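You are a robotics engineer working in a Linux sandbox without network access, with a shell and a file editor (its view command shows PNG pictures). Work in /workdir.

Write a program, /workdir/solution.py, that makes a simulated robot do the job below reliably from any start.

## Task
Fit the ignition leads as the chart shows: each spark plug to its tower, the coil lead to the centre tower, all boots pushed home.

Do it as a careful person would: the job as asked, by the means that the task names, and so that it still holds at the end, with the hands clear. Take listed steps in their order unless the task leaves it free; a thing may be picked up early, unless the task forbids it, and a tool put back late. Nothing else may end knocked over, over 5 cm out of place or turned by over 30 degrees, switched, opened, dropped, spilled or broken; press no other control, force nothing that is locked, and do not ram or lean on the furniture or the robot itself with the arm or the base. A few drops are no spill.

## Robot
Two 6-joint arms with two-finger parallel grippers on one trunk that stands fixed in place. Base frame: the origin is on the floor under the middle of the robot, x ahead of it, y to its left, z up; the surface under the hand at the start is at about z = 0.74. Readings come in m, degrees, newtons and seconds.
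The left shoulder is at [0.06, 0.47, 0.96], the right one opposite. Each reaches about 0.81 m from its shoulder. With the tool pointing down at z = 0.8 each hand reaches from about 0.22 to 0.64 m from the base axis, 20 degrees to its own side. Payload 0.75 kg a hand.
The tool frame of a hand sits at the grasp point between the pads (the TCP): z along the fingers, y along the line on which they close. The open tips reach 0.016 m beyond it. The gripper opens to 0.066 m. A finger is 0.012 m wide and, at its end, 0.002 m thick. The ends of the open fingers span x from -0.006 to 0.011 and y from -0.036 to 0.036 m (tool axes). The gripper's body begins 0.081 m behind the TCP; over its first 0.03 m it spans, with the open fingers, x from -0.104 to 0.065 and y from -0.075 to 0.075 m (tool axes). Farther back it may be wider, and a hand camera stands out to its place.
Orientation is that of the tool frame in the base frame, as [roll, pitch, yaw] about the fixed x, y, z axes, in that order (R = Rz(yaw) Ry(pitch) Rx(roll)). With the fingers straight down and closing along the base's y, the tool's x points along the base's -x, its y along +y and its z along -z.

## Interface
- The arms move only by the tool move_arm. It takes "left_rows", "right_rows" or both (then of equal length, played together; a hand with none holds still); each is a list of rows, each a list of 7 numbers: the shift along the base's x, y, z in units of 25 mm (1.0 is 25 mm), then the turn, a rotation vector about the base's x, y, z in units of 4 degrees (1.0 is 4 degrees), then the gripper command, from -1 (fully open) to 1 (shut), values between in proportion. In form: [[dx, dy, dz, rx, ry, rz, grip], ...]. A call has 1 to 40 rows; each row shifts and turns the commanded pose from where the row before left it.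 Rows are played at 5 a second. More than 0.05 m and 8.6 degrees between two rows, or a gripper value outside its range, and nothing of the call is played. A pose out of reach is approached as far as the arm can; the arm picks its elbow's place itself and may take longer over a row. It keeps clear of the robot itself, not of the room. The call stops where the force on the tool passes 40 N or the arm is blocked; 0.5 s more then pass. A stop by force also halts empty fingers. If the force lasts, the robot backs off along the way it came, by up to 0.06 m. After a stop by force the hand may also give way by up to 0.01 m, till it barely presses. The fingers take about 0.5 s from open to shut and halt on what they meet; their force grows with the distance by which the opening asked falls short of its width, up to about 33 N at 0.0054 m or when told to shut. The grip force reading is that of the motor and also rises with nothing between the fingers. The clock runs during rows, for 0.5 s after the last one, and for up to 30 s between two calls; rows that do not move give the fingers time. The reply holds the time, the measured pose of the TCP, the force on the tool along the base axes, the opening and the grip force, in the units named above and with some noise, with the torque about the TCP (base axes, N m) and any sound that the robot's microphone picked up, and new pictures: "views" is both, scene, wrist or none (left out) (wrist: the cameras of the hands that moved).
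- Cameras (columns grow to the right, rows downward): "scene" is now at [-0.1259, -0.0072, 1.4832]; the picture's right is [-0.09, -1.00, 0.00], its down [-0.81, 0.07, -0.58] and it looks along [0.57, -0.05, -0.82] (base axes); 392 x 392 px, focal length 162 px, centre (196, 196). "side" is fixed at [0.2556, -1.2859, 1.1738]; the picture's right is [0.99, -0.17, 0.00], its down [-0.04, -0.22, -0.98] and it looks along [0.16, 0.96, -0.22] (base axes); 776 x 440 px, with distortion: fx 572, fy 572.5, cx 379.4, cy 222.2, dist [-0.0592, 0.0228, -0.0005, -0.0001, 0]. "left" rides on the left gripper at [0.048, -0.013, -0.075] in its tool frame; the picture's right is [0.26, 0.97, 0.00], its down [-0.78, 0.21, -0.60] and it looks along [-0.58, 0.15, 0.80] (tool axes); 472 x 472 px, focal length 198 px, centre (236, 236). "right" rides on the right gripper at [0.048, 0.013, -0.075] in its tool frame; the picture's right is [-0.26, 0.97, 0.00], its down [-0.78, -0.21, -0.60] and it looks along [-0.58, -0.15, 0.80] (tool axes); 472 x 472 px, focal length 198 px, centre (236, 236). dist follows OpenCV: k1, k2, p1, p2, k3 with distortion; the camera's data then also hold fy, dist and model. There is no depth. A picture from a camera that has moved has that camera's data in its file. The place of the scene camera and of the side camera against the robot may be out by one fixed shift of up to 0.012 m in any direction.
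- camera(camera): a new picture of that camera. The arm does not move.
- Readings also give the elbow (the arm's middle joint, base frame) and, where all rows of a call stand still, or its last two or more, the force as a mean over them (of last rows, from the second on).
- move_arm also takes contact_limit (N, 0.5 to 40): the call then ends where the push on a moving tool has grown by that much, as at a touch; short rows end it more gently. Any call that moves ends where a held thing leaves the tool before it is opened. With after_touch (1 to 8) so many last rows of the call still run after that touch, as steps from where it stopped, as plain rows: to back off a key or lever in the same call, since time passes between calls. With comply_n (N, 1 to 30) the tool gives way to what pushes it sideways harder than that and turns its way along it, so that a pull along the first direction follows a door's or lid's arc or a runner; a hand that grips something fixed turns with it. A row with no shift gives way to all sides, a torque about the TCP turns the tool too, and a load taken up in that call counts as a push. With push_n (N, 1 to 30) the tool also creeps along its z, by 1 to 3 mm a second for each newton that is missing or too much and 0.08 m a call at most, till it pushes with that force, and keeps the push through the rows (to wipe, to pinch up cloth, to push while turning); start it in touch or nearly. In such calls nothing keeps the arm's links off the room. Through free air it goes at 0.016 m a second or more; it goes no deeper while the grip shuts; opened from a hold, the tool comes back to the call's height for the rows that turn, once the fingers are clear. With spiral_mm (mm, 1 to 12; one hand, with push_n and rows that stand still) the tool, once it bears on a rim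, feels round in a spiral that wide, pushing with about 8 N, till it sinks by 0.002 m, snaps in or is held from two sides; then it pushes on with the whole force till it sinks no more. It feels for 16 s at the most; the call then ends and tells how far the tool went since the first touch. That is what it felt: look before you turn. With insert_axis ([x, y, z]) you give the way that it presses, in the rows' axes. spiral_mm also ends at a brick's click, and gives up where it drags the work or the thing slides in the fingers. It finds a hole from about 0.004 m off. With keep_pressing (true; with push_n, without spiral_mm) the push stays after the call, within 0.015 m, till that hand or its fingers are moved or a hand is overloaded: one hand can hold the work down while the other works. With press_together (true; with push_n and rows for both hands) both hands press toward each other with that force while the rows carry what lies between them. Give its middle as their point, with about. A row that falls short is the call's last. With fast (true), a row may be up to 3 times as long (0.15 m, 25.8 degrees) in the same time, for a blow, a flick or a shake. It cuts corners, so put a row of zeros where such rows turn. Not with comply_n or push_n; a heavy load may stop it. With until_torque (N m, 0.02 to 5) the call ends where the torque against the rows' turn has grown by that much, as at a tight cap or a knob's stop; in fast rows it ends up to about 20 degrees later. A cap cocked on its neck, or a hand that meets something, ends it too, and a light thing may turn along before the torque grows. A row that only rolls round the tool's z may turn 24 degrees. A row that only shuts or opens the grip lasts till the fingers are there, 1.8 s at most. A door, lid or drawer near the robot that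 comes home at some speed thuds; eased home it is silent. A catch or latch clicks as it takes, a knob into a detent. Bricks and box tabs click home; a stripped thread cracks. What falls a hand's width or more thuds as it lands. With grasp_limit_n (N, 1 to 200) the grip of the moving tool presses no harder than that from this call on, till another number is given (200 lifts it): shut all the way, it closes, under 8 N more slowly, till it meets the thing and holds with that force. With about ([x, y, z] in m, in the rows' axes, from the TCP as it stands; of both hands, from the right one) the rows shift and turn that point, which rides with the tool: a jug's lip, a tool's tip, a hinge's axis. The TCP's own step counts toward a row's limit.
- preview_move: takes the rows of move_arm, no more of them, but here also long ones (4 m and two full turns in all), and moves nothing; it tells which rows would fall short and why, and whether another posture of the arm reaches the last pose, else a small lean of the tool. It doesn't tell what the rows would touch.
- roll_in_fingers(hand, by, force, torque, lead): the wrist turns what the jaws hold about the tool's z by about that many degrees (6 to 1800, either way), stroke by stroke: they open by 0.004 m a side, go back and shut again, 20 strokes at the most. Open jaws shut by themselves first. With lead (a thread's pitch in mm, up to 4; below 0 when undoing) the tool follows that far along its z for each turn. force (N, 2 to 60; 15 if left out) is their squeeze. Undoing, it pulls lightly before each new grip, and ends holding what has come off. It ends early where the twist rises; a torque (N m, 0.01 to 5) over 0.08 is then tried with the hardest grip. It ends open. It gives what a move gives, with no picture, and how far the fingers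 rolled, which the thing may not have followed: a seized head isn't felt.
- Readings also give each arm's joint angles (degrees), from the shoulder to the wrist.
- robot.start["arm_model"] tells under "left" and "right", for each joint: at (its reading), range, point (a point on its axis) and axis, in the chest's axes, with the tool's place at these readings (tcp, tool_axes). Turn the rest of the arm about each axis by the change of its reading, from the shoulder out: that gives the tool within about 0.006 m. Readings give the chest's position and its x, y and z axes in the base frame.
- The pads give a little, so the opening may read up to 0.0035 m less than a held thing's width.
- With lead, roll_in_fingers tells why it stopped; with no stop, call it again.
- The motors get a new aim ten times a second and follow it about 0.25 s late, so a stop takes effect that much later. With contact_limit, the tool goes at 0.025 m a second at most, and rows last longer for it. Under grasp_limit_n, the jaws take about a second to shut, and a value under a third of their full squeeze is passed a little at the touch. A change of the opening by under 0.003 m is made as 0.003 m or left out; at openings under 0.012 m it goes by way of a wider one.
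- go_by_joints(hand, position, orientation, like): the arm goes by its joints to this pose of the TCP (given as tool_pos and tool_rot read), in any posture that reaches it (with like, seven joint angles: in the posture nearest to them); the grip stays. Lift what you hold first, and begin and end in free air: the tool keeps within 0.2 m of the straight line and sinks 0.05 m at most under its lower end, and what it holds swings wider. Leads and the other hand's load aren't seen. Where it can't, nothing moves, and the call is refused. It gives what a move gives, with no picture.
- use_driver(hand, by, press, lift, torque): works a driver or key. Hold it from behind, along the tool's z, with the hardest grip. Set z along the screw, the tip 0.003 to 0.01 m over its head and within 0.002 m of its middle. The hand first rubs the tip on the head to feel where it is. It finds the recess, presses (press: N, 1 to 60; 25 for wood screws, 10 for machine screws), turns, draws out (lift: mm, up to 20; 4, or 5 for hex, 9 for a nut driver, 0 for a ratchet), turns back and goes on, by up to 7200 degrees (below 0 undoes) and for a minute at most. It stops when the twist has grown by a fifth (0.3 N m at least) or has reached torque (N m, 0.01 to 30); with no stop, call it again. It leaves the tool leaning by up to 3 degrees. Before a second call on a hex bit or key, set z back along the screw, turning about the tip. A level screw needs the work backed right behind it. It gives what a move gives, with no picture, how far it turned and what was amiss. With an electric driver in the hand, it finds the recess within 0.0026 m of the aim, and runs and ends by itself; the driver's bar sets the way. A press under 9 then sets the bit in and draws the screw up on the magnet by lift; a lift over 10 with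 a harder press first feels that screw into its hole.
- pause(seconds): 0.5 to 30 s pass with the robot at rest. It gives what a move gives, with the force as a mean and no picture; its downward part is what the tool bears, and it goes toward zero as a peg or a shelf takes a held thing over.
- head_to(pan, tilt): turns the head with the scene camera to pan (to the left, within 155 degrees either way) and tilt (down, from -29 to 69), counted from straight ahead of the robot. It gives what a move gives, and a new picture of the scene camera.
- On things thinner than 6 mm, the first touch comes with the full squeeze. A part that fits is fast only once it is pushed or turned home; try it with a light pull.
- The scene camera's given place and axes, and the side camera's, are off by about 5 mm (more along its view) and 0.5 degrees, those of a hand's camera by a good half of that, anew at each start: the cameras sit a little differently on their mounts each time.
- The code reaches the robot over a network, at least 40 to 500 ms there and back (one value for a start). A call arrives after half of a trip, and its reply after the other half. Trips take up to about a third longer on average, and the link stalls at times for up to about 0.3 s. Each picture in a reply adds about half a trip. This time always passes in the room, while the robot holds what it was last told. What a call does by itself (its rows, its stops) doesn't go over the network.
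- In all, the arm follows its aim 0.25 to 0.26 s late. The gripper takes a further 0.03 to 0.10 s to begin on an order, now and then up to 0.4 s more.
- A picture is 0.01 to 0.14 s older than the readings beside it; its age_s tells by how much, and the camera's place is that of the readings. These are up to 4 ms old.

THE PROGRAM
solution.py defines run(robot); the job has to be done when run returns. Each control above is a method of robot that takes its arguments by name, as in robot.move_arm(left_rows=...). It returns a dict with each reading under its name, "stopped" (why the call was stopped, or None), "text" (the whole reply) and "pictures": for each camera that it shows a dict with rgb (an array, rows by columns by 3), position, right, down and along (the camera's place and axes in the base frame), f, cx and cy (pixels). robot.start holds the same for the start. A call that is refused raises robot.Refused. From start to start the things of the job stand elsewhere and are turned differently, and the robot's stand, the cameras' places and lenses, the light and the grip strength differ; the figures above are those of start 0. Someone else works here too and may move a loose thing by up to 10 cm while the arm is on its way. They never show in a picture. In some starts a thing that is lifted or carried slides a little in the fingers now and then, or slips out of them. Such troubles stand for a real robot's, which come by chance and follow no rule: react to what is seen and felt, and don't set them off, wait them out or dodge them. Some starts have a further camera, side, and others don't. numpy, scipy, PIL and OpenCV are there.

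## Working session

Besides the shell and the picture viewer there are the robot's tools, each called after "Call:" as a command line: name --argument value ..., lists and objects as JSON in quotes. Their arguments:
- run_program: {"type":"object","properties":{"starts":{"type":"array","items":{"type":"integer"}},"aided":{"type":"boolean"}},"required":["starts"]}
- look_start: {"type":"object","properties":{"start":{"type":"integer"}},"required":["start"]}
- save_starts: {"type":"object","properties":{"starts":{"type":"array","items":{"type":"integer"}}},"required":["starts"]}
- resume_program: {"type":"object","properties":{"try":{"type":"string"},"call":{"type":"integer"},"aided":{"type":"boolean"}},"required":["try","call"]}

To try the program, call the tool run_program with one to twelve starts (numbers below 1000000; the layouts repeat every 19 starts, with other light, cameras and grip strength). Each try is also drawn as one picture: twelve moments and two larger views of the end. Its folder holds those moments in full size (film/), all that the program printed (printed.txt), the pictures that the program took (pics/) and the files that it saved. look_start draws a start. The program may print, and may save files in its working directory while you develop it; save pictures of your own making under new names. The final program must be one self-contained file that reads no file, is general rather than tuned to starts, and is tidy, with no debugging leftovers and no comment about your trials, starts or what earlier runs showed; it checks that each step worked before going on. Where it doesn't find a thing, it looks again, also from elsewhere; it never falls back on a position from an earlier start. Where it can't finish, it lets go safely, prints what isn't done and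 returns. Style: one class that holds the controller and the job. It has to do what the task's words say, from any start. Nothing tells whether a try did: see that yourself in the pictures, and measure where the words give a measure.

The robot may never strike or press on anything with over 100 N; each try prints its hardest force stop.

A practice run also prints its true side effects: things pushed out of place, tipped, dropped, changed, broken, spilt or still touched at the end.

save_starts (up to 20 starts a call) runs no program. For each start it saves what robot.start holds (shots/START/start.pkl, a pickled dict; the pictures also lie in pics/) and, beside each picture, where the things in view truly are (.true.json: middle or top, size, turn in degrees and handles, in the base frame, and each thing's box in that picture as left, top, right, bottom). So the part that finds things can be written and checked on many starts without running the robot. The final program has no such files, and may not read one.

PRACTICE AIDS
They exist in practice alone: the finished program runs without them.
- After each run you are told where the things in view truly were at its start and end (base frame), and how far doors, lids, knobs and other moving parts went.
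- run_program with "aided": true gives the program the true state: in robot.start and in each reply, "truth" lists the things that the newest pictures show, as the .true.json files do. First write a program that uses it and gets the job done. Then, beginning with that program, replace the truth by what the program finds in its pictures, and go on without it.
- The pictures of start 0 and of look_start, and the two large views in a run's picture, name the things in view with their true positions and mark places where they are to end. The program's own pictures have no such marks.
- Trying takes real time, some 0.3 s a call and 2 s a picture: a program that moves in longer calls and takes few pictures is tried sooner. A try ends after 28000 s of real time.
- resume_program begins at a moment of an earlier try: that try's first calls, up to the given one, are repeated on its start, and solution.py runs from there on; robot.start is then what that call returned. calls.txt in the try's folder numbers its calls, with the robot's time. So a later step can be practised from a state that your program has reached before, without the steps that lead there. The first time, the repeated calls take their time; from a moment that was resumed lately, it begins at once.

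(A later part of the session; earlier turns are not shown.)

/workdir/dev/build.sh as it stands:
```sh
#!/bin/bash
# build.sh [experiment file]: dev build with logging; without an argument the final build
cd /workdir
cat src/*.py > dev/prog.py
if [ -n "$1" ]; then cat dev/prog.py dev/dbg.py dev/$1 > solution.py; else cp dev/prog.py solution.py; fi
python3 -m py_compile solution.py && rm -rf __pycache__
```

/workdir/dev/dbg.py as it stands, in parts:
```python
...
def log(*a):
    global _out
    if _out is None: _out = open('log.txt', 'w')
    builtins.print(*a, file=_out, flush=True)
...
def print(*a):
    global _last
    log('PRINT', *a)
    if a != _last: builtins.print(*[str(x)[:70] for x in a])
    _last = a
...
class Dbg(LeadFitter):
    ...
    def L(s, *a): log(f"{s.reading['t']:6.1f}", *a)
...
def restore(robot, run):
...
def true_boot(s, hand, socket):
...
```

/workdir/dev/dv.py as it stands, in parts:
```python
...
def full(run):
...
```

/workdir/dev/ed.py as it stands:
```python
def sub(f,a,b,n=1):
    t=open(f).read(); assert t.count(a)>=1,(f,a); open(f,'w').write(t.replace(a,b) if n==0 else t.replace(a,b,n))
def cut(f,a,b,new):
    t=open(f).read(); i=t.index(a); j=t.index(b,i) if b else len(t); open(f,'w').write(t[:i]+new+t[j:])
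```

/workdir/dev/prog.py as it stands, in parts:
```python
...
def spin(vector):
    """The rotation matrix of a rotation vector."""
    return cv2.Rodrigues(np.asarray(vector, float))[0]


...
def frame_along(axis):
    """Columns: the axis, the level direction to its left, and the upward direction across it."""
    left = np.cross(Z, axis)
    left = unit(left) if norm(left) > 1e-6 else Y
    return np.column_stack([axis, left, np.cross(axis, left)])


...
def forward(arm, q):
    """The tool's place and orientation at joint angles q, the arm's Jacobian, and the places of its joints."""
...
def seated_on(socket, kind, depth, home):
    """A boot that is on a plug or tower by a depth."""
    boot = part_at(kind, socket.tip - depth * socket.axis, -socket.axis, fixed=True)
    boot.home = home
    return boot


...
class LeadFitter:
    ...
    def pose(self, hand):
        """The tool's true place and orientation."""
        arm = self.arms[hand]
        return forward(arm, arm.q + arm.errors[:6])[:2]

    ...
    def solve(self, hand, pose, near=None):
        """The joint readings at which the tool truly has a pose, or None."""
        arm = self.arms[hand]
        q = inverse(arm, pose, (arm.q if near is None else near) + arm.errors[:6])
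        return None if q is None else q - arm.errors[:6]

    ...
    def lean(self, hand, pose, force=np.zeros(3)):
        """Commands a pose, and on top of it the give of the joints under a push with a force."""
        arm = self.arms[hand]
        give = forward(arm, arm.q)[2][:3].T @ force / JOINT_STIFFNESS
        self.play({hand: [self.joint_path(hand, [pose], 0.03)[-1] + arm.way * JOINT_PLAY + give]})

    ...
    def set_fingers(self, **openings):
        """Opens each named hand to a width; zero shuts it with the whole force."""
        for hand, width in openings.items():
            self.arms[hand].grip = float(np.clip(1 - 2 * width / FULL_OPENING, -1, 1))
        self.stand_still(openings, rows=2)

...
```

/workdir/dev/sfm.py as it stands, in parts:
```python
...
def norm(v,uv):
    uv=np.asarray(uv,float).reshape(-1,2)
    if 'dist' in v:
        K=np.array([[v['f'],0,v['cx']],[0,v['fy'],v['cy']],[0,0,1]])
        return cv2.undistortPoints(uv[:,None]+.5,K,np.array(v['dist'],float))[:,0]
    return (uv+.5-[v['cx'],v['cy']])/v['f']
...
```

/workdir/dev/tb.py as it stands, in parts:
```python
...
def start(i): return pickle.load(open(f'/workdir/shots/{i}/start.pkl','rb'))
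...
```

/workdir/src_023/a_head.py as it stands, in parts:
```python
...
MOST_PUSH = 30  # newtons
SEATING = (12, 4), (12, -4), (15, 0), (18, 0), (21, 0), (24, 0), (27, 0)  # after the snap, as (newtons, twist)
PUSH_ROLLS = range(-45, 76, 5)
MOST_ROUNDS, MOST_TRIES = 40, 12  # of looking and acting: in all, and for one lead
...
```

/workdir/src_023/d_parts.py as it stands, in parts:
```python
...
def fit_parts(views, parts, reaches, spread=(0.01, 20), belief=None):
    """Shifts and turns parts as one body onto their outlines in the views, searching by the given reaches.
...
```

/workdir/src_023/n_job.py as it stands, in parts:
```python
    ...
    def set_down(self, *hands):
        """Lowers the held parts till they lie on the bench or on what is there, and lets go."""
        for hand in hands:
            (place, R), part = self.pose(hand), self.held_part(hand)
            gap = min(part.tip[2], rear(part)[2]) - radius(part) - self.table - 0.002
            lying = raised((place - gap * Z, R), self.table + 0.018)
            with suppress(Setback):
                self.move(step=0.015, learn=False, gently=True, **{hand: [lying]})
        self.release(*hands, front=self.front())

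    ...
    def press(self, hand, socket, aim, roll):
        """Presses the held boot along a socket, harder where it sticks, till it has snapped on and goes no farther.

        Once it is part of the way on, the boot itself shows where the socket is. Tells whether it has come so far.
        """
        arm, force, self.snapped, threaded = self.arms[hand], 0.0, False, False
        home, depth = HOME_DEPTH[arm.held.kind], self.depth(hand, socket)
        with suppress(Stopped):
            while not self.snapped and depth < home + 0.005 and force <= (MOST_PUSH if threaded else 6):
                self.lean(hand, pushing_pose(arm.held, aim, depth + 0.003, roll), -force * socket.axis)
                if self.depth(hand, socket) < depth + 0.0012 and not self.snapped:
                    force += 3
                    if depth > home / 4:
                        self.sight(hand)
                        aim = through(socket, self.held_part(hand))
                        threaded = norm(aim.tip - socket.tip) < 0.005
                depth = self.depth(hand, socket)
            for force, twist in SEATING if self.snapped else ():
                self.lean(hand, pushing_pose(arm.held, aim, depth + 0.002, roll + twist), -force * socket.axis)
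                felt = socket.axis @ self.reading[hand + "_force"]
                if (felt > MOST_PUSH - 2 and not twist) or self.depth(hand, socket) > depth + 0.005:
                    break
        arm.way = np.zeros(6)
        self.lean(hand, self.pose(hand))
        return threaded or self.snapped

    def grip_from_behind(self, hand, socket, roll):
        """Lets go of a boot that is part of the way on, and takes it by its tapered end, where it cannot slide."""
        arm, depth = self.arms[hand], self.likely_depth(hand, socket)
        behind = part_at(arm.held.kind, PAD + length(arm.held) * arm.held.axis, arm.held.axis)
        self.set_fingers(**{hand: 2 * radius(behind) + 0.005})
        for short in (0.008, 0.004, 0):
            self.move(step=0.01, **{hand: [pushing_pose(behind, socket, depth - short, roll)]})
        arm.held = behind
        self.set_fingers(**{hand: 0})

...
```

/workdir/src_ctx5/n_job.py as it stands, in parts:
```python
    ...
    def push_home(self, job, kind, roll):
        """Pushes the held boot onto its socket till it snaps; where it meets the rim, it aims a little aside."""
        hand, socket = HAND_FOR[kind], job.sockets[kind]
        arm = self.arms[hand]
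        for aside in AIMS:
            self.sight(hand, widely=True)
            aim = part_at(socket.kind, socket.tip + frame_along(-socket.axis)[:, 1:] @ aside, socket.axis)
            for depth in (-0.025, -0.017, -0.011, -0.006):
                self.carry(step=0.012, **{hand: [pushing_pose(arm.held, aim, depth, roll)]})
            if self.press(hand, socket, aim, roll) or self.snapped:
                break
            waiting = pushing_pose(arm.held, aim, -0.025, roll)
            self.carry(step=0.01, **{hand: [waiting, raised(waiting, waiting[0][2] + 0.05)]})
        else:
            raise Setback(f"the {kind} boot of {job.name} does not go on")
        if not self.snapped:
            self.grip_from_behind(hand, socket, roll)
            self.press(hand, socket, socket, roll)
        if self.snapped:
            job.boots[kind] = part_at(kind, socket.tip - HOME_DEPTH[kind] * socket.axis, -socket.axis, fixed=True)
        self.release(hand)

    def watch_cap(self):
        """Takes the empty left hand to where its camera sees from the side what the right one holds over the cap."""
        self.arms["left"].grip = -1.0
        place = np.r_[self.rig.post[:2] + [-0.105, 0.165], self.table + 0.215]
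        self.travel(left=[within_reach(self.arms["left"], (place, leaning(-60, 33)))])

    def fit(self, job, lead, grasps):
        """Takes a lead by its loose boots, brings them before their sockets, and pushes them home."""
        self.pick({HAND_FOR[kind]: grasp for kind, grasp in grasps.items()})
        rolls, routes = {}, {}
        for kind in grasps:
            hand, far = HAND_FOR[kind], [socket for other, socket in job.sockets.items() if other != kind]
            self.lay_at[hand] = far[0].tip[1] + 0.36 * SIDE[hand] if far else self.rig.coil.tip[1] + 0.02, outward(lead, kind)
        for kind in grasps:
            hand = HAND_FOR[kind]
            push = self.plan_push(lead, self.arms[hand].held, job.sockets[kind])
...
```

```bash
cd /workdir; cut -c1-170 runs/024_start111/log.txt | tr -s ' '; tail -1 runs/024_start111/log.txt | cut -c1-1500
```

```text
 643.1 roll -15
 644.0 true [4.7 1.1 1.7] yaw -119.0 tilt 64 slip [-1.7] slant 73.7 f0.73
 644.9 lean 12N mouth [30.4 0.1 0.7] F [-21. 7. -1.] op 0.0167
 644.9 dr 0
 645.7 true [4.7 1.1 1.7] yaw -119.0 tilt 64 slip [-1.8] slant 73.7 f0.74
 646.6 lean 18N mouth [30.5 0.2 0.7] F [-28. 9. -1.] op 0.0167
 646.6 dr 0
 647.5 true [4.3 1.1 2.6] yaw -120.0 tilt 64 slip [-1.9] slant 73.5 f0.79
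 648.4 lean 24N mouth [30.6 0.4 0.4] F [-33. 7. -1.] op 0.0167
 648.4 dr 0
 649.2 true [4.3 1.1 2.6] yaw -120.0 tilt 64 slip [-1.8] slant 73.8 f0.76
 650.1 lean 27N mouth [30.7 0.4 0.4] F [-37. 8. -1.] op 0.0167
 650.1 dr 0
 650.9 true [4.3 1.1 2.6] yaw -120.0 tilt 64 slip [-1.9] slant 73.8 f0.76
 652.1 lean 0N mouth [30.4 -0.2 0.5] F [-10. 8. 2.] op 0.0167
 652.1 dr 0
 652.9 true [4.3 1.1 2.6] yaw -120.0 tilt 63 slip [-2.0] slant 73.3 f0.76
 652.9 lean 15N mouth [30.4 -0.2 0.5] F [-9. 8. 3.] op 0.0167
 652.9 the left hand cannot reach [0.46 0.03 0.83]
 652.9 dr 8
 653.8 true [4.3 1.1 2.6] yaw -120.0 tilt 63 slip [-1.9] slant 73.5 f0.77
 654.7 lean 15N mouth [31.0 -0.4 -0.8] F [-19. 2. 11.] op 0.0171
 654.7 dr -8
 655.5 true [4.7 0.1 1.7] yaw -113.0 tilt 65 slip [-2.1] slant 75.8 f0.75
 656.5 lean 15N mouth [31.1 -0.0 -1.2] F [-28. 11. -1.] op 0.0171
 656.5 dr 0
 657.3 true [4.7 0.1 1.7] yaw -119.0 tilt 64 slip [-2.3] slant 76.0 f0.75
 658.2 lean 21N mouth [31.3 0.1 -1.4] F [-34. 11. -1.] op 0.0167
 658.2 dr 0
 659.0 true [4.7 0.1 1.7] yaw -119.0 tilt 64 slip [-2.5] slant 76.0 f0.79
 660.0 lean 0N mouth [31.0 -0.3 -1.4] F [-12. 12. -2.] op 0.0167
 660.0 dr 0
 660.8 true [4.3 0.1 2.6] yaw -119.0 tilt 64 slip [-2.5] slant 76.1 f0.77
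 663.1 true [4.3 1.1 2.6] yaw -119.0 tilt 63 slip [-5.0] slant 74.3 f0.81
 664.0 [{'name': 'plug lead', 'centre': [0.319, 0.094, 0.745], 'corners': [[0.305, -0.149, 0.75], [0.305, -0.149, 0.75], [0.334, 0.338, 0.748], [0.334, 0.338, 0.748]], 't
 664.0 [{'name': 'plug lead', 'centre': [0.319, 0.094, 0.745], 'corners': [[0.305, -0.149, 0.75], [0.305, -0.149, 0.75], [0.334, 0.338, 0.748], [0.334, 0.338, 0.748]], 'top_z': 0.75}, {'name': 'plug boot', 'centre': [0.336, 0.364, 0.749], 'size': [0.019, 0.019, 0.056], 'yaw': -3.0, 'tilt': 90, 'foot_top_z': [0.736, 0.761]}, {'name': 'tower boot', 'centre': [0.304, -0.167, 0.75], 'size': [0.022, 0.022, 0.04], 'yaw': 177.0, 'tilt': 90, 'foot_top_z': [0.736, 0.764]}, {'name': 'plug lead', 'centre': [0.357, -0.084, 0.934], 'corners': [[0.312, -0.005, 0.889], [0.357, -0.166, 0.996], [0.473, -0.197, 0.96], [0.432, 0.03, 0.83]], 'top_z': 0.997}, {'name': 'plug boot', 'centre': [0.455, 0.03, 0.819], 'size': [0.019, 0.019, 0.056], 'yaw': -119.0, 'tilt': 63, 'foot_top_z': [0.794, 0.843]}, {'name': 'tower boot', 'centre': [0.486, -0.198, 0.947], 'size': [0.022, 0.022, 0.04], 'yaw': 170.0, 'tilt': 43, 'foot_top_z': [0.925, 0.97]}, {'name': 'plug lead', 'centre': [0.454, 0.006, 0.834], 'corners': [[0.42, 0.205, 0.836], [0.448, -0.184, 0.882], [0.471, -0.196, 0.862], [0.433, 0.21, 0.828]], 'top_z': 0.883}, {'name': 'plug boot', 'centre': [0.457, 0.21, 0.817], 'size': [0.019, 0.019, 0.056], 'yaw': 101.0, 'tilt': 65, 'foot_top_z': [0.794, 0.841]}, {'name': 'tower boot', 'centre': [0.484, -0.196, 0.85], 'size': [0.022, 0.022, 0.04], 'yaw': -63.0, 'tilt': 46, 'foot_top_z': [0.825, 0.874]}, {'name': 'plug lead', 'centre': [0.377, -0.064, 0.872], 'corners': [[0.344, 0.061, 0.856], [0.434, -0.229
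```

```bash
cd /workdir; cat > dev/x7.py <<'E'
def run(robot):
    s = restore(robot, '023_start111')
    try:
        hand = 'left'; so = s.socket = s.jobs[2].sockets['black']; arm = s.arms[hand]; arm.command = forward(arm, arm.q)[:2]
        s.leads = []; s.snapped = True; fr = frame_along(-so.axis)
        true_boot(s, hand, so); p0 = s.pose(hand)
        for f in ((12, 0, -5), (12, 0, -10), (12, 5, 0), (12, 10, 0), (12, 0, 5), (12, 0, 10), (12, -5, 0), (12, -10, 0), (12, 0, 0), (-10, 0, 0), (12, 0, 0), (0, 0, 0)):
            try: s.lean(hand, (p0[0] + 0.002 * fr[:, 0], p0[1]), fr @ f)
            except Setback as e: s.L(e)
            s.L('f', f); true_boot(s, hand, so)
        s.set_fingers(left=0.024); true_boot(s, hand, so)
    except Exception: log(traceback.format_exc())
E
dev/build.sh x7.py
```

```text
(no output)
```

Call:
resume_program --try "023_start111" --call 420 --aided true

```text
start 111: the program ran to its end; ended at 668 s after 27 calls; force stops 0; side effects: ig lead b is still touched; picture: runs/025_start111/film.png
truly, at the start (base frame, m): plug lead middle [0.32, 0.094, 0.745]; plug boot middle [0.336, 0.364, 0.749], turned -3.0 degrees; tower boot middle [0.304, -0.167, 0.75], turned 177.0 degrees; plug lead middle [0.359, -0.023, 0.745]; plug boot middle [0.36, 0.247, 0.749], turned 0.0 degrees; tower boot middle [0.358, -0.285, 0.75], turned 180.0 degrees; plug lead middle [0.403, 0.15, 0.748]; plug boot middle [0.484, 0.393, 0.749], turned -3.0 degrees; tower boot middle [0.222, -0.016, 0.728], turned 72.0 degrees; plug lead middle [0.45, -0.096, 0.745]; plug boot middle [0.42, 0.173, 0.749], turned 6.0 degrees; tower boot middle [0.483, -0.356, 0.75], turned -169.0 degrees; coil lead middle [0.425, -0.399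, 0.753]; tower boot middle [0.327, -0.361, 0.75], turned 97.0 degrees
truly, at the end (base frame, m): plug lead middle [0.319, 0.094, 0.745]; plug boot middle [0.336, 0.364, 0.749], turned -3.0 degrees; tower boot middle [0.304, -0.167, 0.75], turned 177.0 degrees; plug lead middle [0.357, -0.083, 0.934]; plug boot middle [0.455, 0.03, 0.819], turned -120.0 degrees; tower boot middle [0.486, -0.198, 0.947], turned 170.0 degrees; plug lead middle [0.454, 0.006, 0.834]; plug boot middle [0.457, 0.21, 0.817], turned 101.0 degrees; tower boot middle [0.484, -0.196, 0.85], turned -63.0 degrees; plug lead middle [0.377, -0.064, 0.872]; plug boot middle [0.457, 0.12, 0.817], turned -134.0 degrees; tower boot middle [0.485, -0.243, 0.849], turned 144.0 degrees; coil lead middle [0.426, -0.4, 0.753]; tower boot middle [0.327, -0.362, 0.75], turned 96.0 degrees; firing order chart middle [0.822, -0.165, 0.873], turned -92.0 degrees
```

```bash
cd /workdir; cut -c1-170 $(ls -d runs/*_start111 | tail -1)/log.txt | tr -s ' ' | paste -sd' ' | sed 's/ [0-9.]* lean/\nlean/g; s/ 6[0-9][0-9]\.[0-9]//g; s/op 0.0[0-9]*//g'
```

```text
 true [4.7 1.1 1.7] yaw -119.0 tilt 64 slip [-1.7] slant 73.6 f0.74 
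lean 13N mouth [30.4 0.1 0.7] F [-18. 5. 4.]   f (12, 0, -5)  true [4.7 1.1 1.7] yaw -119.0 tilt 64 slip [-1.7] slant 73.5 f0.75 
lean 16N mouth [30.4 0.0 0.6] F [-19. 4. 10.]   f (12, 0, -10)  true [4.7 1.1 1.7] yaw -119.0 tilt 64 slip [-1.7] slant 73.5 f0.75 
lean 13N mouth [30.4 0.2 0.4] F [-21. 1. -1.]   f (12, 5, 0)  true [4.7 1.1 1.7] yaw -120.0 tilt 64 slip [-1.6] slant 73.5 f0.76 
lean 16N mouth [30.3 0.4 0.0] F [-19. -7. 10.]   f (12, 10, 0)  true [4.7 1.1 1.7] yaw -120.0 tilt 64 slip [-1.8] slant 73.8 f0.75 
lean 13N mouth [30.4 0.2 0.0] F [-26. 11. -6.]   f (12, 0, 5)  true [4.7 1.1 1.7] yaw -120.0 tilt 64 slip [-1.4] slant 73.4 f0.78 
lean 16N mouth [30.5 0.2 0.3] F [-26. 12. -10.]   f (12, 0, 10)  true [4.3 1.1 2.6] yaw -121.0 tilt 63 slip [-1.5] slant 74.0 f0.73 
lean 13N mouth [30.9 -0.3 0.4] F [-14. 2. 11.]   f (12, -5, 0)  true [4.7 1.1 1.7] yaw -119.0 tilt 64 slip [-2.0] slant 74.2 f0.73 
lean 16N mouth [30.7 -0.4 0.5] F [-17. 12. 3.]   f (12, -10, 0)  true [4.7 0.1 1.7] yaw -119.0 tilt 64 slip [-2.0] slant 73.9 f0.70 
lean 12N mouth [30.8 -0.2 0.2] F [-23. 6. 5.]   f (12, 0, 0)  true [4.7 0.1 1.7] yaw -119.0 tilt 64 slip [-2.0] slant 73.9 f0.71 
lean 10N mouth [30.4 -0.6 0.4] F [ 5. -0. 11.]   f (-10, 0, 0)  true [4.7 1.1 1.7] yaw -119.0 tilt 64 slip [-2.0] slant 74.1 f0.71 
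lean 12N mouth [30.6 0.0 0.3] F [-12. -4. 8.]   f (12, 0, 0)  true [4.7 1.1 1.7] yaw -118.0 tilt 65 slip [-1.9] slant 74.3 f0.72 
lean 0N mouth [30.4 -0.3 0.4] F [-6. 4. 5.]   f (0, 0, 0)  true [4.7 1.1 1.7] yaw -119.0 tilt 64 slip [-2.0] slant 74.2 f0.78  true [4.3 1.1 2.6] yaw -120.0 tilt 63 slip [-3.3] slant 76.1 f0.72
```

```bash
cd /workdir; cat > dev/x7.py <<'E'
def run(robot):
    s = restore(robot, '023_start111')
    try:
        hand = 'left'; so = s.socket = s.jobs[2].sockets['black']; arm = s.arms[hand]; arm.command = forward(arm, arm.q)[:2]
        s.leads = []; s.snapped = True; fr = frame_along(-so.axis)
        true_boot(s, hand, so); p0 = s.pose(hand); c = so.tip
        s.L(np.degrees(arm.q).round(), np.degrees(arm.limits).round().tolist())
        for f, r in ((12, (0, -4, 0)), (12, (0, -8, 0)), (12, (0, 0, 0)), (12, (0, 0, 4)), (12, (0, 0, -4)), (12, (0, 4, 0)), (12, (-10, 0, 0)), (12, (-20, 0, 0)), (12, (0, 0, 0)), (0, (0, 0, 0))):
            Q = spin(fr @ np.radians(r))
            try: s.lean(hand, (c + Q @ (p0[0] - c) + 0.002 * fr[:, 0], Q @ p0[1]), fr[:, 0] * f)
            except Setback as e: s.L(e)
            s.L('f', f, r); true_boot(s, hand, so)
        s.set_fingers(left=0.024); true_boot(s, hand, so)
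    except Exception: log(traceback.format_exc())
E
dev/build.sh x7.py; cat > dev/xl.sh <<'E'
#!/bin/bash
cut -c1-170 $(ls -d /workdir/runs/*_start* | tail -1)/log.txt | tr -s ' ' | paste -sd' ' | sed 's/ [0-9.]* lean/\nlean/g; s/ [0-9][0-9][0-9]\.[0-9] / /g; s/op 0.0[0-9]*//g'
E
chmod +x dev/xl.sh
```

```text
(no output)
```

Call:
resume_program --try "023_start111" --call 420 --aided true

```text
start 111: the program ran to its end; ended at 665 s after 23 calls; force stops 0; side effects: ig lead b is still touched; picture: runs/026_start111/film.png
truly, at the start (base frame, m): plug lead middle [0.32, 0.094, 0.745]; plug boot middle [0.336, 0.364, 0.749], turned -3.0 degrees; tower boot middle [0.304, -0.167, 0.75], turned 177.0 degrees; plug lead middle [0.359, -0.023, 0.745]; plug boot middle [0.36, 0.247, 0.749], turned 0.0 degrees; tower boot middle [0.358, -0.285, 0.75], turned 180.0 degrees; plug lead middle [0.403, 0.15, 0.748]; plug boot middle [0.484, 0.393, 0.749], turned -3.0 degrees; tower boot middle [0.222, -0.016, 0.728], turned 72.0 degrees; plug lead middle [0.45, -0.096, 0.745]; plug boot middle [0.42, 0.173, 0.749], turned 6.0 degrees; tower boot middle [0.483, -0.356, 0.75], turned -169.0 degrees; coil lead middle [0.425, -0.399, 0.753]; tower boot middle [0.327, -0.361, 0.75], turned 97.0 degrees
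truly, at the end (base frame, m): plug lead middle [0.319, 0.094, 0.745]; plug boot middle [0.336, 0.364, 0.749], turned -3.0 degrees; tower boot middle [0.304, -0.167, 0.75], turned 177.0 degrees; plug lead middle [0.357, -0.083, 0.932]; plug boot middle [0.457, 0.03, 0.817], turned -118.0 degrees; tower boot middle [0.486, -0.198, 0.947], turned 170.0 degrees; plug lead middle [0.448, 0.005, 0.836]; plug boot middle [0.457, 0.21, 0.817], turned 101.0 degrees; tower boot middle [0.484, -0.196, 0.85], turned -63.0 degrees; plug lead middle [0.377, -0.064, 0.871]; plug boot middle [0.457, 0.12, 0.817], turned -134.0 degrees; tower boot middle [0.485, -0.243, 0.849], turned 144.0 degrees; coil lead middle [0.426, -0.4, 0.753]; tower boot middle [0.327, -0.362, 0.75], turned 96.0 degrees; firing order chart middle [0.822, -0.165, 0.873], turned -92.0 degrees
```

```bash
cd /workdir; dev/xl.sh
```

```text
 true [4.7 1.1 1.7] yaw -119.0 tilt 64 slip [-1.7] slant 73.6 f0.74  [43. 57. 45. 14. 75. 44.] [[-173.0, 172.0], [-102.0, 68.0], [4.0, 176.0], [-170.0, 173.0], [-102.0, 124.0], [-173.0, 173.0]] 
lean 12N mouth [30.4 0.1 1.3] F [-14. -4. 10.]   f 12 (0, -4, 0)  true [4.7 1.1 1.7] yaw -117.0 tilt 67 slip [-1.9] slant 72.7 f0.78 
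lean 12N mouth [30.4 0.1 2.5] F [-15. -3. 9.]   f 12 (0, -8, 0)  true [3.8 1.1 1.3] yaw -117.0 tilt 67 slip [-2.3] slant 70.5 f0.74 
lean 12N mouth [30.7 0.1 1.4] F [-20. 7. -1.]   f 12 (0, 0, 0)  true [4.3 1.1 2.6] yaw -122.0 tilt 63 slip [-2.5] slant 71.4 f0.78 
lean 12N mouth [31.1 0.9 0.8] F [-19. 5. -3.]   f 12 (0, 0, 4)  true [4.3 0.1 2.6] yaw -120.0 tilt 63 slip [-2.6] slant 71.6 f0.75 
lean 12N mouth [31.9 -0.7 0.4] F [-17. 2. 2.]   f 12 (0, 0, -4)  true [4.3 1.1 2.6] yaw -122.0 tilt 63 slip [-2.7] slant 73.5 f0.71 
lean 12N mouth [31.9 -0.0 -0.9] F [-21. 8. -1.]   f 12 (0, 4, 0)  true [5.2 1.1 3.1] yaw -122.0 tilt 62 slip [-2.9] slant 75.1 f0.78 
lean 12N mouth [33.0 -0.1 -1.2] F [-12. -3. 9.]   f 12 (-10, 0, 0)  true [6.0 0.1 1.2] yaw -110.0 tilt 67 slip [-3.5] slant 76.7 f0.73 
lean 12N mouth [33.7 -0.5 -0.5] F [-11. -4. 8.]   f 12 (-20, 0, 0)  true [6.0 1.1 1.2] yaw -105.0 tilt 67 slip [-3.2] slant 76.7 f0.74 
lean 12N mouth [34.2 0.2 -0.5] F [-18. 6. -3.]   f 12 (0, 0, 0)  true [6.9 1.1 1.7] yaw -118.0 tilt 65 slip [-3.4] slant 74.5 f0.77 
lean 0N mouth [34.2 -0.2 -0.4] F [ 1. -5. 10.]   f 0 (0, 0, 0)  true [6.9 1.1 1.7] yaw -118.0 tilt 65 slip [-3.4] slant 74.3 f0.76  true [6.9 1.1 1.7] yaw -118.0 tilt 65 slip [-2.9] slant 77.8 f0.48
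```

```bash
cd /workdir; sed -n '/^def is_there/,/^def /p' src/d_parts.py; sed -n '/^def refit(/,/^def /p' src/d_parts.py; cat > dev/t.py <<'E'
from dv import *
import sys,os
for d in sorted(glob.glob('/workdir/runs/02[013]_start*'))[int(sys.argv[1])::2]:
    run=os.path.basename(d)
    try: s,V=full(run)
    except Exception as e: print(run,'x',e); continue
    rows={}
    for n,(idx,leads) in enumerate(s.data['stocks']):
        ends=[e for l in leads for e in l['ends'].values() if e['fixed'] and e['kind']=='black']
        if not ends: continue
        W=[V[i] for i in idx]
        for e in ends:
            j=min((j for j in s.jobs if 'black' in j.sockets),key=lambda j:norm(j.sockets['black'].tip-e['tip'])); so=j.sockets['black']
            f=fit_parts(W,[seated_on(so,'black',.031,True)],(.005,.003,.002,.001),(.003,2))[0]
            rows.setdefault(j.name[-1],[]).append(f"{(so.tip-f.tip)@so.axis*1000:.1f}"+('' if e.get('home') else '?'))
    print(run[1:].replace('_start',':'),' | '.join(' '.join(v[-4:]) for k,v in sorted(rows.items())),flush=True)
E
cd dev; (python3 t.py 0 > /tmp/a0 & python3 t.py 1 > /tmp/a1; wait); sort /tmp/a0 /tmp/a1
```

```text
def is_there(views, boot):
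    """Tells whether the pictures still show a boot's colour at its place, where no cable hides it."""
    images = [weighed(likeness(boot.kind, view.colour), view.free * (1 - cv2.dilate(cable, disc(3))))
              for view in views for cable in [likeness("cable", view.colour)]]
    return agreement(views, images, boot.tip - 0.015 * boot.axis, doubt=0.1, guess=1) > 0.4


def refit_held(views, tool, held, slides=(0,), swings=(0,)):
def refit(views, rig, guess):
    """A boot fitted from a guess, with how surely its outline, its colour and the cable behind it bear it out.

    It cannot be sunk in the bench, and one that stands steeply on it is doubted.
    """

    def sunk(boot):
        rings = boot.tip + surface(boot).reshape(len(SHAPES[boot.kind]), -1, 3)
        return np.minimum(clearance([rig.bench], rings).min(1) + 0.001, 0) / 0.0002

    boot = fit_parts(views, [guess], (0.008, 0.005, 0.003, 0.002), belief=sunk)[0]
    behind = rear(boot) - np.outer([0.005, 0.01], boot.axis)
    body = agreement(views, evidence(views, rig, boot.kind), core(boot), doubt=0.2)
    cable = agreement(views, evidence(views, rig, "cable"), behind, doubt=0.2)
    cable *= clearance([rig.bench], behind) > -0.001
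    standing = ramp(abs(boot.axis[2]), 0.35, 0.6) * (-0.01 < boot.tip[2] - rig.head[2] < 0.03)
    boot.sureness = float(min(boot.found, body.mean(), cable.mean() + 0.3, 1 - 0.4 * standing))
    return boot


def distinct(boots):
20:38 32.3 31.5 31.5 31.9 | 32.7 32.7 32.9 33.2 | 32.4 32.6 32.4 | 31.5
20:39 32.3 32.8 32.7 32.1 | 34.7 34.0 33.5 33.0 | 32.0 32.8 31.9 | 31.6
20:42 33.8 33.4 33.7 33.1 | 34.1 33.4 32.6 34.7 | 33.9 33.7 34.1 | 31.7
20:43 33.2 33.1 33.1 33.1 | 33.0 31.8 31.6 32.7 | 32.1 32.1 32.7 | 31.9
20:45 34.0 33.1 33.7 31.8 | 34.2 32.7 33.1 34.0 | 32.2 31.7 31.9 | 32.1
20:46 32.2 33.3 32.3 32.9 | 33.5 31.8 32.0 32.7 | 32.5 33.1 32.4 | 32.0
20:50 32.2 32.8 31.4 32.1 | 33.8 32.7 33.2 33.1 | 32.3 31.2 34.2 | 32.2
20:56 32.2 31.3 32.0 31.7 | 33.1 34.6 34.2 32.6 | 32.8 33.6 34.0 | 31.2
20:66 32.9 33.3 32.8 32.7 | 33.3 33.8 33.1 32.7 | 32.6 32.3 33.0 | 33.0
20:68 33.1 33.6 33.8 33.0 | 35.8 34.8 34.7 35.1 | 35.1 33.9 33.6 35.2
21:106 34.7 33.9 34.1 33.9 | 31.6 33.4 32.9 33.4 | 31.3 30.6 31.1 | 31.6
21:71 34.7 32.9 31.9 33.9 | 35.3 32.8 32.6 33.7 | 34.1 34.6 34.2 | 30.5
21:72 31.9 31.7 32.0 32.3 | 31.6 31.6 31.7 32.4 | 32.1 31.7 32.4 | 32.5
21:73 32.7 32.1 32.9 32.5 | 32.6 32.6 32.5 33.1 | 30.9 32.4 34.6 | 31.2
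21:75 33.5 32.9 32.7 32.9 | 33.8 33.5 33.6 33.7 | 33.0 33.8 32.9 | 30.6
21:78 32.6 33.4 33.5 33.2 | 32.0 32.1 32.5 33.4 | 31.2 32.5 33.1 | 31.1
21:79 33.1 32.2 34.2 33.0 | 31.5 32.9 33.1 34.3 | 32.4 33.1 32.8 | 32.5
21:85 31.9 34.1 34.6 33.0 | 32.4 31.3 30.9 32.2 | 33.0 32.9 33.7 | 31.3
21:86 32.1 31.8 | 32.3 32.2 32.5 32.3 | 33.0 32.3 32.7 33.1 | 30.6
21:87 32.6 32.3 32.6 33.5 | 32.3 33.4 33.9 34.7 | 33.8 33.3 34.8 | 31.3
23:102 32.9 32.2 31.8 32.7 | 32.5 31.5 32.7 32.6 | 32.6 32.3 32.7 | 31.5
23:105 33.3 33.6 32.8 33.4 | 32.8 32.3 33.6 32.8 | 33.8 34.0 33.5 | 31.2
23:109 32.5 32.1 32.6 32.0 | 33.3 31.0 31.7 32.4 | 32.0 32.3 32.3 | 31.0
23:110 33.1 33.9 33.5 32.2 | 33.2 31.3 34.0 33.4 | 32.7 34.8 33.3 | 32.0
23:111 32.2 32.8 32.0 32.9 | 32.1 31.7 31.6 31.4 | 28.8 29.2 28.4 | 32.1
23:125 33.9 32.0 33.0 32.5 | 33.3 31.7 31.9 32.5 | 32.7 33.0 32.8 | 30.5
23:93 33.8 35.0 34.8 34.3 | 33.3 34.3 34.1 33.1 | 33.6 33.7 34.0 33.9 | 30.7
23:95 32.8 32.6 32.7 33.2 | 33.1 32.3 32.0 32.4 | 31.5 32.3 33.1 | 30.7
23:97 32.5 33.4 32.9 33.2 | 33.8 32.5 32.4 33.3 | 32.4 33.1 33.7 | 30.5
23:98 34.4 33.9 29.0 31.1 | 30.1 32.2 33.7 32.4 | 33.6 34.0 33.1 | 31.7
```

```bash
cd /workdir; cat > dev/x7.py <<'E'
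SEQ = ((3, -8), (3, 2), (3, -8), (3, 2), (3, -8), (3, 0), (12, 0), (0, 0))
def run(robot):
    s = restore(robot, '023_start111')
    try:
        hand = 'left'; so = s.socket = s.jobs[2].sockets['black']; arm = s.arms[hand]; arm.command = forward(arm, arm.q)[:2]
        s.leads = []; s.snapped = True; fr = frame_along(-so.axis)
        true_boot(s, hand, so); p0 = s.pose(hand); c = so.tip
        for f, r in SEQ:
            Q = spin(fr[:, 0] * np.radians(r))
            try: s.lean(hand, (c + Q @ (p0[0] - c) + 0.002 * fr[:, 0], Q @ p0[1]), fr[:, 0] * f)
            except Setback as e: s.L(e)
            s.L('f', f, r); true_boot(s, hand, so)
    except Exception: log(traceback.format_exc())
E
dev/build.sh x7.py
```

```text
(no output)
```

Call:
resume_program --try "023_start111" --call 420 --aided true

```text
start 111: the program ran to its end; ended at 659 s after 17 calls; force stops 0; side effects: ig lead a is still touched; ig lead b is still touched; picture: runs/027_start111/film.png
truly, at the start (base frame, m): plug lead middle [0.32, 0.094, 0.745]; plug boot middle [0.336, 0.364, 0.749], turned -3.0 degrees; tower boot middle [0.304, -0.167, 0.75], turned 177.0 degrees; plug lead middle [0.359, -0.023, 0.745]; plug boot middle [0.36, 0.247, 0.749], turned 0.0 degrees; tower boot middle [0.358, -0.285, 0.75], turned 180.0 degrees; plug lead middle [0.403, 0.15, 0.748]; plug boot middle [0.484, 0.393, 0.749], turned -3.0 degrees; tower boot middle [0.222, -0.016, 0.728], turned 72.0 degrees; plug lead middle [0.45, -0.096, 0.745]; plug boot middle [0.42, 0.173, 0.749], turned 6.0 degrees; tower boot middle [0.483, -0.356, 0.75], turned -169.0 degrees; coil lead middle [0.425, -0.399, 0.753]; tower boot middle [0.327, -0.361, 0.75], turned 97.0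 degrees
truly, at the end (base frame, m): plug lead middle [0.319, 0.094, 0.745]; plug boot middle [0.336, 0.364, 0.749], turned -3.0 degrees; tower boot middle [0.304, -0.167, 0.75], turned 177.0 degrees; plug lead middle [0.356, -0.084, 0.932]; plug boot middle [0.455, 0.03, 0.817], turned -117.0 degrees; tower boot middle [0.486, -0.198, 0.948], turned 170.0 degrees; plug lead middle [0.453, 0.006, 0.833]; plug boot middle [0.457, 0.21, 0.817], turned 101.0 degrees; tower boot middle [0.484, -0.196, 0.85], turned -63.0 degrees; plug lead middle [0.376, -0.064, 0.87]; plug boot middle [0.457, 0.12, 0.817], turned -134.0 degrees; tower boot middle [0.485, -0.243, 0.849], turned 144.0 degrees; coil lead middle [0.426, -0.4, 0.753]; tower boot middle [0.327, -0.362, 0.75], turned 96.0 degrees; firing order chart middle [0.822, -0.165, 0.873], turned -92.0 degrees
```

```bash
cd /workdir; dev/xl.sh
```

```text
 true [4.7 1.1 1.7] yaw -119.0 tilt 64 slip [-1.7] slant 73.6 f0.74 
lean 3N mouth [30.1 -0.2 -0.2] F [-6. -0. 10.]   f 3 -8  true [4.7 1.1 1.7] yaw -113.0 tilt 65 slip [-1.5] slant 75.0 f0.74 
lean 3N mouth [29.9 -0.2 -0.2] F [-13. 8. -3.]   f 3 2  true [4.7 1.1 1.7] yaw -121.0 tilt 65 slip [-1.8] slant 74.6 f0.75 
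lean 3N mouth [30.4 -0.5 -0.2] F [-6. -1. 11.]   f 3 -8  true [4.7 0.1 1.7] yaw -112.0 tilt 65 slip [-1.9] slant 75.0 f0.73 
lean 3N mouth [30.0 -0.3 -0.4] F [-15. 9. -3.]   f 3 2  true [4.7 1.1 1.7] yaw -120.0 tilt 65 slip [-1.8] slant 75.3 f0.79 
lean 3N mouth [30.9 -0.4 -0.7] F [-7. -1. 11.]   f 3 -8  true [4.7 0.1 1.7] yaw -112.0 tilt 66 slip [-1.9] slant 75.6 f0.78 
lean 3N mouth [30.7 -0.3 -0.6] F [-15. 9. -3.]   f 3 0  true [4.7 1.1 1.7] yaw -118.0 tilt 66 slip [-1.5] slant 76.4 f0.77 
lean 12N mouth [31.1 -0.2 -0.7] F [-13. -5. 9.]   f 12 0  true [5.1 1.1 0.8] yaw -117.0 tilt 66 slip [-1.5] slant 76.1 f0.77 
lean 0N mouth [30.8 -0.5 -0.7] F [-7. 3. 6.]   f 0 0  true [5.1 1.1 0.8] yaw -117.0 tilt 66 slip [-1.6] slant 76.1 f0.77
```

```bash
cd /workdir; cat > dev/x7.py <<'E'
SEQ = [(12, r) for r in ((0, 4, 0), (-8, -4, 0), (0, 0, 3), (-8, 0, -3), (0, -4, 0), (-8, 4, 0), (0, 0, -3), (-8, 0, 3), (0, 0, 0))] + [(0, (0, 0, 0))]
def run(robot):
    s = restore(robot, '023_start111')
    try:
        hand = 'left'; so = s.socket = s.jobs[2].sockets['black']; arm = s.arms[hand]; arm.command = forward(arm, arm.q)[:2]
        s.leads = []; s.snapped = True; fr = frame_along(-so.axis)
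        true_boot(s, hand, so); p0 = s.pose(hand); c = so.tip
        for f, r in SEQ:
            Q = spin(fr @ np.radians(r))
            try: s.lean(hand, (c + Q @ (p0[0] - c) + 0.002 * fr[:, 0], Q @ p0[1]), fr[:, 0] * f)
            except Setback as e: s.L(e)
            s.L('f', f, r); true_boot(s, hand, so)
    except Exception: log(traceback.format_exc())
E
dev/build.sh x7.py
```

```text
(no output)
```

Call:
resume_program --try "023_start111" --call 420 --aided true

```text
start 111: the program ran to its end; ended at 663 s after 21 calls; force stops 0; side effects: ig lead a is still touched; ig lead b is still touched; picture: runs/028_start111/film.png
truly, at the start (base frame, m): plug lead middle [0.32, 0.094, 0.745]; plug boot middle [0.336, 0.364, 0.749], turned -3.0 degrees; tower boot middle [0.304, -0.167, 0.75], turned 177.0 degrees; plug lead middle [0.359, -0.023, 0.745]; plug boot middle [0.36, 0.247, 0.749], turned 0.0 degrees; tower boot middle [0.358, -0.285, 0.75], turned 180.0 degrees; plug lead middle [0.403, 0.15, 0.748]; plug boot middle [0.484, 0.393, 0.749], turned -3.0 degrees; tower boot middle [0.222, -0.016, 0.728], turned 72.0 degrees; plug lead middle [0.45, -0.096, 0.745]; plug boot middle [0.42, 0.173, 0.749], turned 6.0 degrees; tower boot middle [0.483, -0.356, 0.75], turned -169.0 degrees; coil lead middle [0.425, -0.399, 0.753]; tower boot middle [0.327, -0.361, 0.75], turned 97.0 degrees
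truly, at the end (base frame, m): plug lead middle [0.319, 0.094, 0.745]; plug boot middle [0.336, 0.364, 0.749], turned -3.0 degrees; tower boot middle [0.304, -0.167, 0.75], turned 177.0 degrees; plug lead middle [0.357, -0.083, 0.932]; plug boot middle [0.457, 0.03, 0.817], turned -118.0 degrees; tower boot middle [0.486, -0.198, 0.948], turned 170.0 degrees; plug lead middle [0.454, 0.006, 0.833]; plug boot middle [0.457, 0.21, 0.817], turned 101.0 degrees; tower boot middle [0.484, -0.196, 0.85], turned -63.0 degrees; plug lead middle [0.376, -0.064, 0.871]; plug boot middle [0.457, 0.12, 0.817], turned -134.0 degrees; tower boot middle [0.485, -0.243, 0.849], turned 144.0 degrees; coil lead middle [0.426, -0.4, 0.753]; tower boot middle [0.327, -0.362, 0.75], turned 96.0 degrees; firing order chart middle [0.822, -0.165, 0.873], turned -92.0 degrees
```

```bash
cd /workdir; dev/xl.sh
```

```text
 true [4.7 1.1 1.7] yaw -119.0 tilt 64 slip [-1.7] slant 73.6 f0.74 
lean 12N mouth [29.9 0.1 -0.9] F [-21. 8. -2.]   f 12 (0, 4, 0)  true [4.3 1.1 2.6] yaw -121.0 tilt 63 slip [-1.7] slant 75.3 f0.78 
lean 12N mouth [30.9 0.0 0.6] F [-14. -4. 9.]   f 12 (-8, -4, 0)  true [3.8 1.1 1.3] yaw -112.0 tilt 67 slip [-2.1] slant 73.5 f0.71 
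lean 12N mouth [31.0 0.7 0.6] F [-18. 5. -3.]   f 12 (0, 0, 3)  true [4.3 0.1 2.6] yaw -119.0 tilt 64 slip [-2.6] slant 72.1 f0.79 
lean 12N mouth [31.8 -0.9 -0.6] F [-13. -3. 11.]   f 12 (-8, 0, -3)  true [4.7 1.1 1.7] yaw -115.0 tilt 65 slip [-2.6] slant 76.1 f0.70 
lean 12N mouth [31.6 0.0 1.1] F [-22. 7. -3.]   f 12 (0, -4, 0)  true [4.7 1.1 1.7] yaw -117.0 tilt 66 slip [-2.7] slant 72.0 f0.76 
lean 12N mouth [32.6 0.0 -1.3] F [-10. -2. 2.]   f 12 (-8, 4, 0)  true [5.2 1.1 3.1] yaw -116.0 tilt 62 slip [-3.5] slant 75.1 f0.80 
lean 12N mouth [32.9 -0.2 -1.0] F [-20. 6. -4.]   f 12 (0, 0, -3)  true [4.7 2.1 1.7] yaw -120.0 tilt 65 slip [-3.6] slant 75.7 f0.74 
lean 12N mouth [33.8 0.7 -0.7] F [-11. -5. 10.]   f 12 (-8, 0, 3)  true [6.0 0.1 1.2] yaw -111.0 tilt 66 slip [-3.9] slant 74.5 f0.79 
lean 12N mouth [34.0 0.4 -0.6] F [-17. 5. -3.]   f 12 (0, 0, 0)  true [6.9 1.1 1.7] yaw -118.0 tilt 66 slip [-3.7] slant 74.2 f0.77 
lean 0N mouth [34.0 0.1 -0.6] F [ 4. -6. 11.]   f 0 (0, 0, 0)  true [6.9 1.1 1.7] yaw -118.0 tilt 65 slip [-3.3] slant 74.4 f0.79
```

```bash
cd /workdir/src; cat > ../dev/e1.py <<'E'
from ed import *
cut('n_job.py','''            for force, twist in SEATING if self.snapped else ():''','''    def grip_from_behind''','''        if self.snapped:
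            self.seat(hand, socket)
        arm.way = np.zeros(6)
        self.lean(hand, self.pose(hand))
        return threaded or self.snapped

    def seat(self, hand, socket):
        """Presses a boot that has snapped on right to its end; on a plug it is rocked, as its rim may catch there."""
        (place, R), frame = self.pose(hand), frame_along(-socket.axis)
        rocking = [(12, spin(frame @ np.radians(angles))) for angles in ROCKING if socket.kind == "plug"]
        for force, rock in rocking + [(force, np.eye(3)) for force in (12, 18, 24)]:
            pose = socket.tip + rock @ (place - socket.tip) - 0.002 * socket.axis, rock @ R
            if self.solve(hand, pose) is not None:
                with suppress(Setback):
                    self.lean(hand, pose, -force * socket.axis)
            if force > 12 and socket.axis @ self.reading[hand + "_force"] > MOST_PUSH - 5:
                return

''')
sub('n_job.py','''            if self.solve(hand, pose) is not None:
                with suppress(Setback):
                    self.lean(hand, pose, -force * socket.axis)
''','''            with suppress(Setback):
                self.lean(hand, pose, -force * socket.axis)
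''')
sub('a_head.py','''SEATING = (12, 4), (12, -4), (15, 0), (18, 0), (21, 0), (24, 0), (27, 0)  # after the snap, as (newtons, twist)
''','''# How a boot is rocked on its plug: as turns about the plug, about the level line across it, and about the third axis.
ROCKING = (-8, 4, 0), (0, 0, -3), (-8, 0, 3), (0, 4, 0), (-8, -4, 0), (0, 0, 3), (-8, 0, -3), (0, -4, 0)
''')
sub('n_job.py','''harder where it sticks, till it has snapped on and goes no farther.''','''harder where it sticks, till it snaps on.''')
E
PYTHONPATH=../dev python3 ../dev/e1.py; cd ..; cat > dev/x7.py <<'E'
def run(robot):
    s = restore(robot, '023_start111' if abs(robot.start['t'] - 643.1) < 0.2 else '021_start106')
    try:
        hand = 'left'; so = s.socket = s.jobs[2].sockets['black']; arm = s.arms[hand]; arm.command = forward(arm, arm.q)[:2]
        s.leads = []; s.snapped = True
        true_boot(s, hand, so)
        def lean(*a):
            try: Dbg.lean(s, *a)
            finally: true_boot(s, hand, so)
        s.lean = lean
        s.seat(hand, so)
        arm.way = np.zeros(6); s.lean(hand, s.pose(hand))
    except Exception: log(traceback.format_exc())
E
dev/build.sh x7.py; python3 dev/names.py; head -5 runs/022*/calls.txt | cut -c1-100;  head -3 runs/022*/log.txt; grep -n "PRESS left\|force on the tool" runs/021_start106/log.txt | cut -c1-150
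```

```text
undefined set()
unused ['__init__']
no attr []
long []
1 1.6 s move_arm
2 2.8 s move_arm
3 5.1 s move_arm
4 6.2 s move_arm
5 8.8 s move_arm
 688.0 roll -35
 689.2            true [2.6 -1.9 1.2] yaw -107.0 tilt 63 slip [-0.3] slant 75.4 f0.70
 690.8       lean 0N mouth [29.8 0.7 0.4] F [-34.   7.  -1.] op 0.017
84: 213.4    PRESS left from -5 to 31.3 on True snapped True 20:6 24:9 25:12 25:15 26:18 28:21 !
85: 217.0    [reply] stopped in row 4 (left hand): the force on the tool passed its limit at 45 N (the readings are from after the stop); the commande
86:PRINT Setback: stopped in row 4 (left hand): the force on the tool passed its limit at 45 N (the readings are from after the stop); the commanded p
223: 492.1    PRESS left from -6 to 34.0 on True snapped True 21:6 25:9 25:12 26:15 27:18 29:21 !
336: 689.5    [reply] stopped in row 1 (left hand): the force on the tool passed its limit at 40 N (the readings are from after the stop); the command
339: 690.7    PRESS left from -6 to 29.1 on True snapped True 18:6 24:9 25:12 26:15 26:18 30:21 !
500:1013.2    PRESS left from -6 to 30.4 on True snapped True 22:6 24:9 23:12 24:15 26:18 !
```

Call:
resume_program --try "023_start111" --call 420 --aided true

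```text
start 111: the program ran to its end; ended at 667 s after 25 calls; force stops 0; side effects: ig lead a is still touched; ig lead b is still touched; picture: runs/029_start111/film.png
truly, at the start (base frame, m): plug lead middle [0.32, 0.094, 0.745]; plug boot middle [0.336, 0.364, 0.749], turned -3.0 degrees; tower boot middle [0.304, -0.167, 0.75], turned 177.0 degrees; plug lead middle [0.359, -0.023, 0.745]; plug boot middle [0.36, 0.247, 0.749], turned 0.0 degrees; tower boot middle [0.358, -0.285, 0.75], turned 180.0 degrees; plug lead middle [0.403, 0.15, 0.748]; plug boot middle [0.484, 0.393, 0.749], turned -3.0 degrees; tower boot middle [0.222, -0.016, 0.728], turned 72.0 degrees; plug lead middle [0.45, -0.096, 0.745]; plug boot middle [0.42, 0.173, 0.749], turned 6.0 degrees; tower boot middle [0.483, -0.356, 0.75], turned -169.0 degrees; coil lead middle [0.425, -0.399, 0.753]; tower boot middle [0.327, -0.361, 0.75], turned 97.0 degrees
truly, at the end (base frame, m): plug lead middle [0.319, 0.094, 0.745]; plug boot middle [0.336, 0.364, 0.749], turned -3.0 degrees; tower boot middle [0.304, -0.167, 0.75], turned 177.0 degrees; plug lead middle [0.358, -0.082, 0.932]; plug boot middle [0.457, 0.03, 0.817], turned -119.0 degrees; tower boot middle [0.486, -0.198, 0.947], turned 170.0 degrees; plug lead middle [0.447, 0.005, 0.836]; plug boot middle [0.457, 0.21, 0.817], turned 101.0 degrees; tower boot middle [0.484, -0.196, 0.85], turned -63.0 degrees; plug lead middle [0.377, -0.064, 0.871]; plug boot middle [0.457, 0.12, 0.817], turned -134.0 degrees; tower boot middle [0.485, -0.243, 0.849], turned 144.0 degrees; coil lead middle [0.426, -0.4, 0.753]; tower boot middle [0.327, -0.362, 0.75], turned 96.0 degrees; firing order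 chart middle [0.822, -0.165, 0.873], turned -92.0 degrees
```

```bash
cd /workdir; dev/xl.sh
```

```text
 true [4.7 1.1 1.7] yaw -119.0 tilt 64 slip [-1.7] slant 73.6 f0.74 
lean 12N mouth [30.6 -0.2 -1.7] F [-11. -4. 10.]   true [4.3 1.1 2.6] yaw -114.0 tilt 64 slip [-1.9] slant 76.9 f0.80 
lean 12N mouth [30.7 -0.5 -0.7] F [-22. 9. -3.]   true [4.7 1.1 1.7] yaw -119.0 tilt 66 slip [-2.1] slant 76.0 f0.77 
lean 12N mouth [31.0 0.7 -0.3] F [-11. -4. 10.]   true [4.7 0.1 1.7] yaw -111.0 tilt 66 slip [-2.4] slant 74.1 f0.78 
lean 12N mouth [31.7 0.1 -1.3] F [-21. 7. -3.]   true [5.2 1.1 3.1] yaw -120.0 tilt 63 slip [-2.6] slant 75.7 f0.81 
lean 12N mouth [33.6 0.0 0.3] F [-12. -4. 9.]   true [6.0 1.1 1.2] yaw -112.0 tilt 67 slip [-2.8] slant 74.1 f0.70 
lean 12N mouth [34.1 1.1 -0.0] F [-16. 4. -4.]   true [6.5 0.1 2.6] yaw -119.0 tilt 64 slip [-3.5] slant 72.8 f0.77 
lean 12N mouth [34.9 -0.8 -1.3] F [-7. -6. 10.]   true [6.9 1.1 1.7] yaw -115.0 tilt 65 slip [-3.6] slant 76.8 f0.68 
lean 12N mouth [34.9 0.7 1.0] F [-15. 2. -4.]   true [6.9 1.1 1.7] yaw -117.0 tilt 65 slip [-4.0] slant 71.1 f0.75 
lean 12N mouth [35.0 0.4 -0.1] F [-16. 3. -3.]   true [6.9 1.1 1.7] yaw -119.0 tilt 65 slip [-4.1] slant 72.9 f0.76 
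lean 18N mouth [35.1 0.5 -0.2] F [-12. -7. 2.]   true [6.9 1.1 1.7] yaw -119.0 tilt 65 slip [-4.1] slant 73.3 f0.77 
lean 24N mouth [35.4 0.6 -0.4] F [-16. -11. 10.]   true [6.9 1.1 1.7] yaw -118.0 tilt 65 slip [-4.1] slant 73.7 f0.75 
lean 0N mouth [35.0 -0.1 -0.2] F [-10. 11. -7.]   true [6.9 1.1 1.7] yaw -119.0 tilt 65 slip [-4.2] slant 73.6 f0.73
```

```bash
cd /workdir; grep " 68[7-9]\.\| 69[0-3]\." runs/021_start106/calls.txt
```

```text
370 688.0 s move_arm
371 689.5 s move_arm
372 690.7 s move_arm
373 692.3 s move_arm
374 693.9 s move_arm
```

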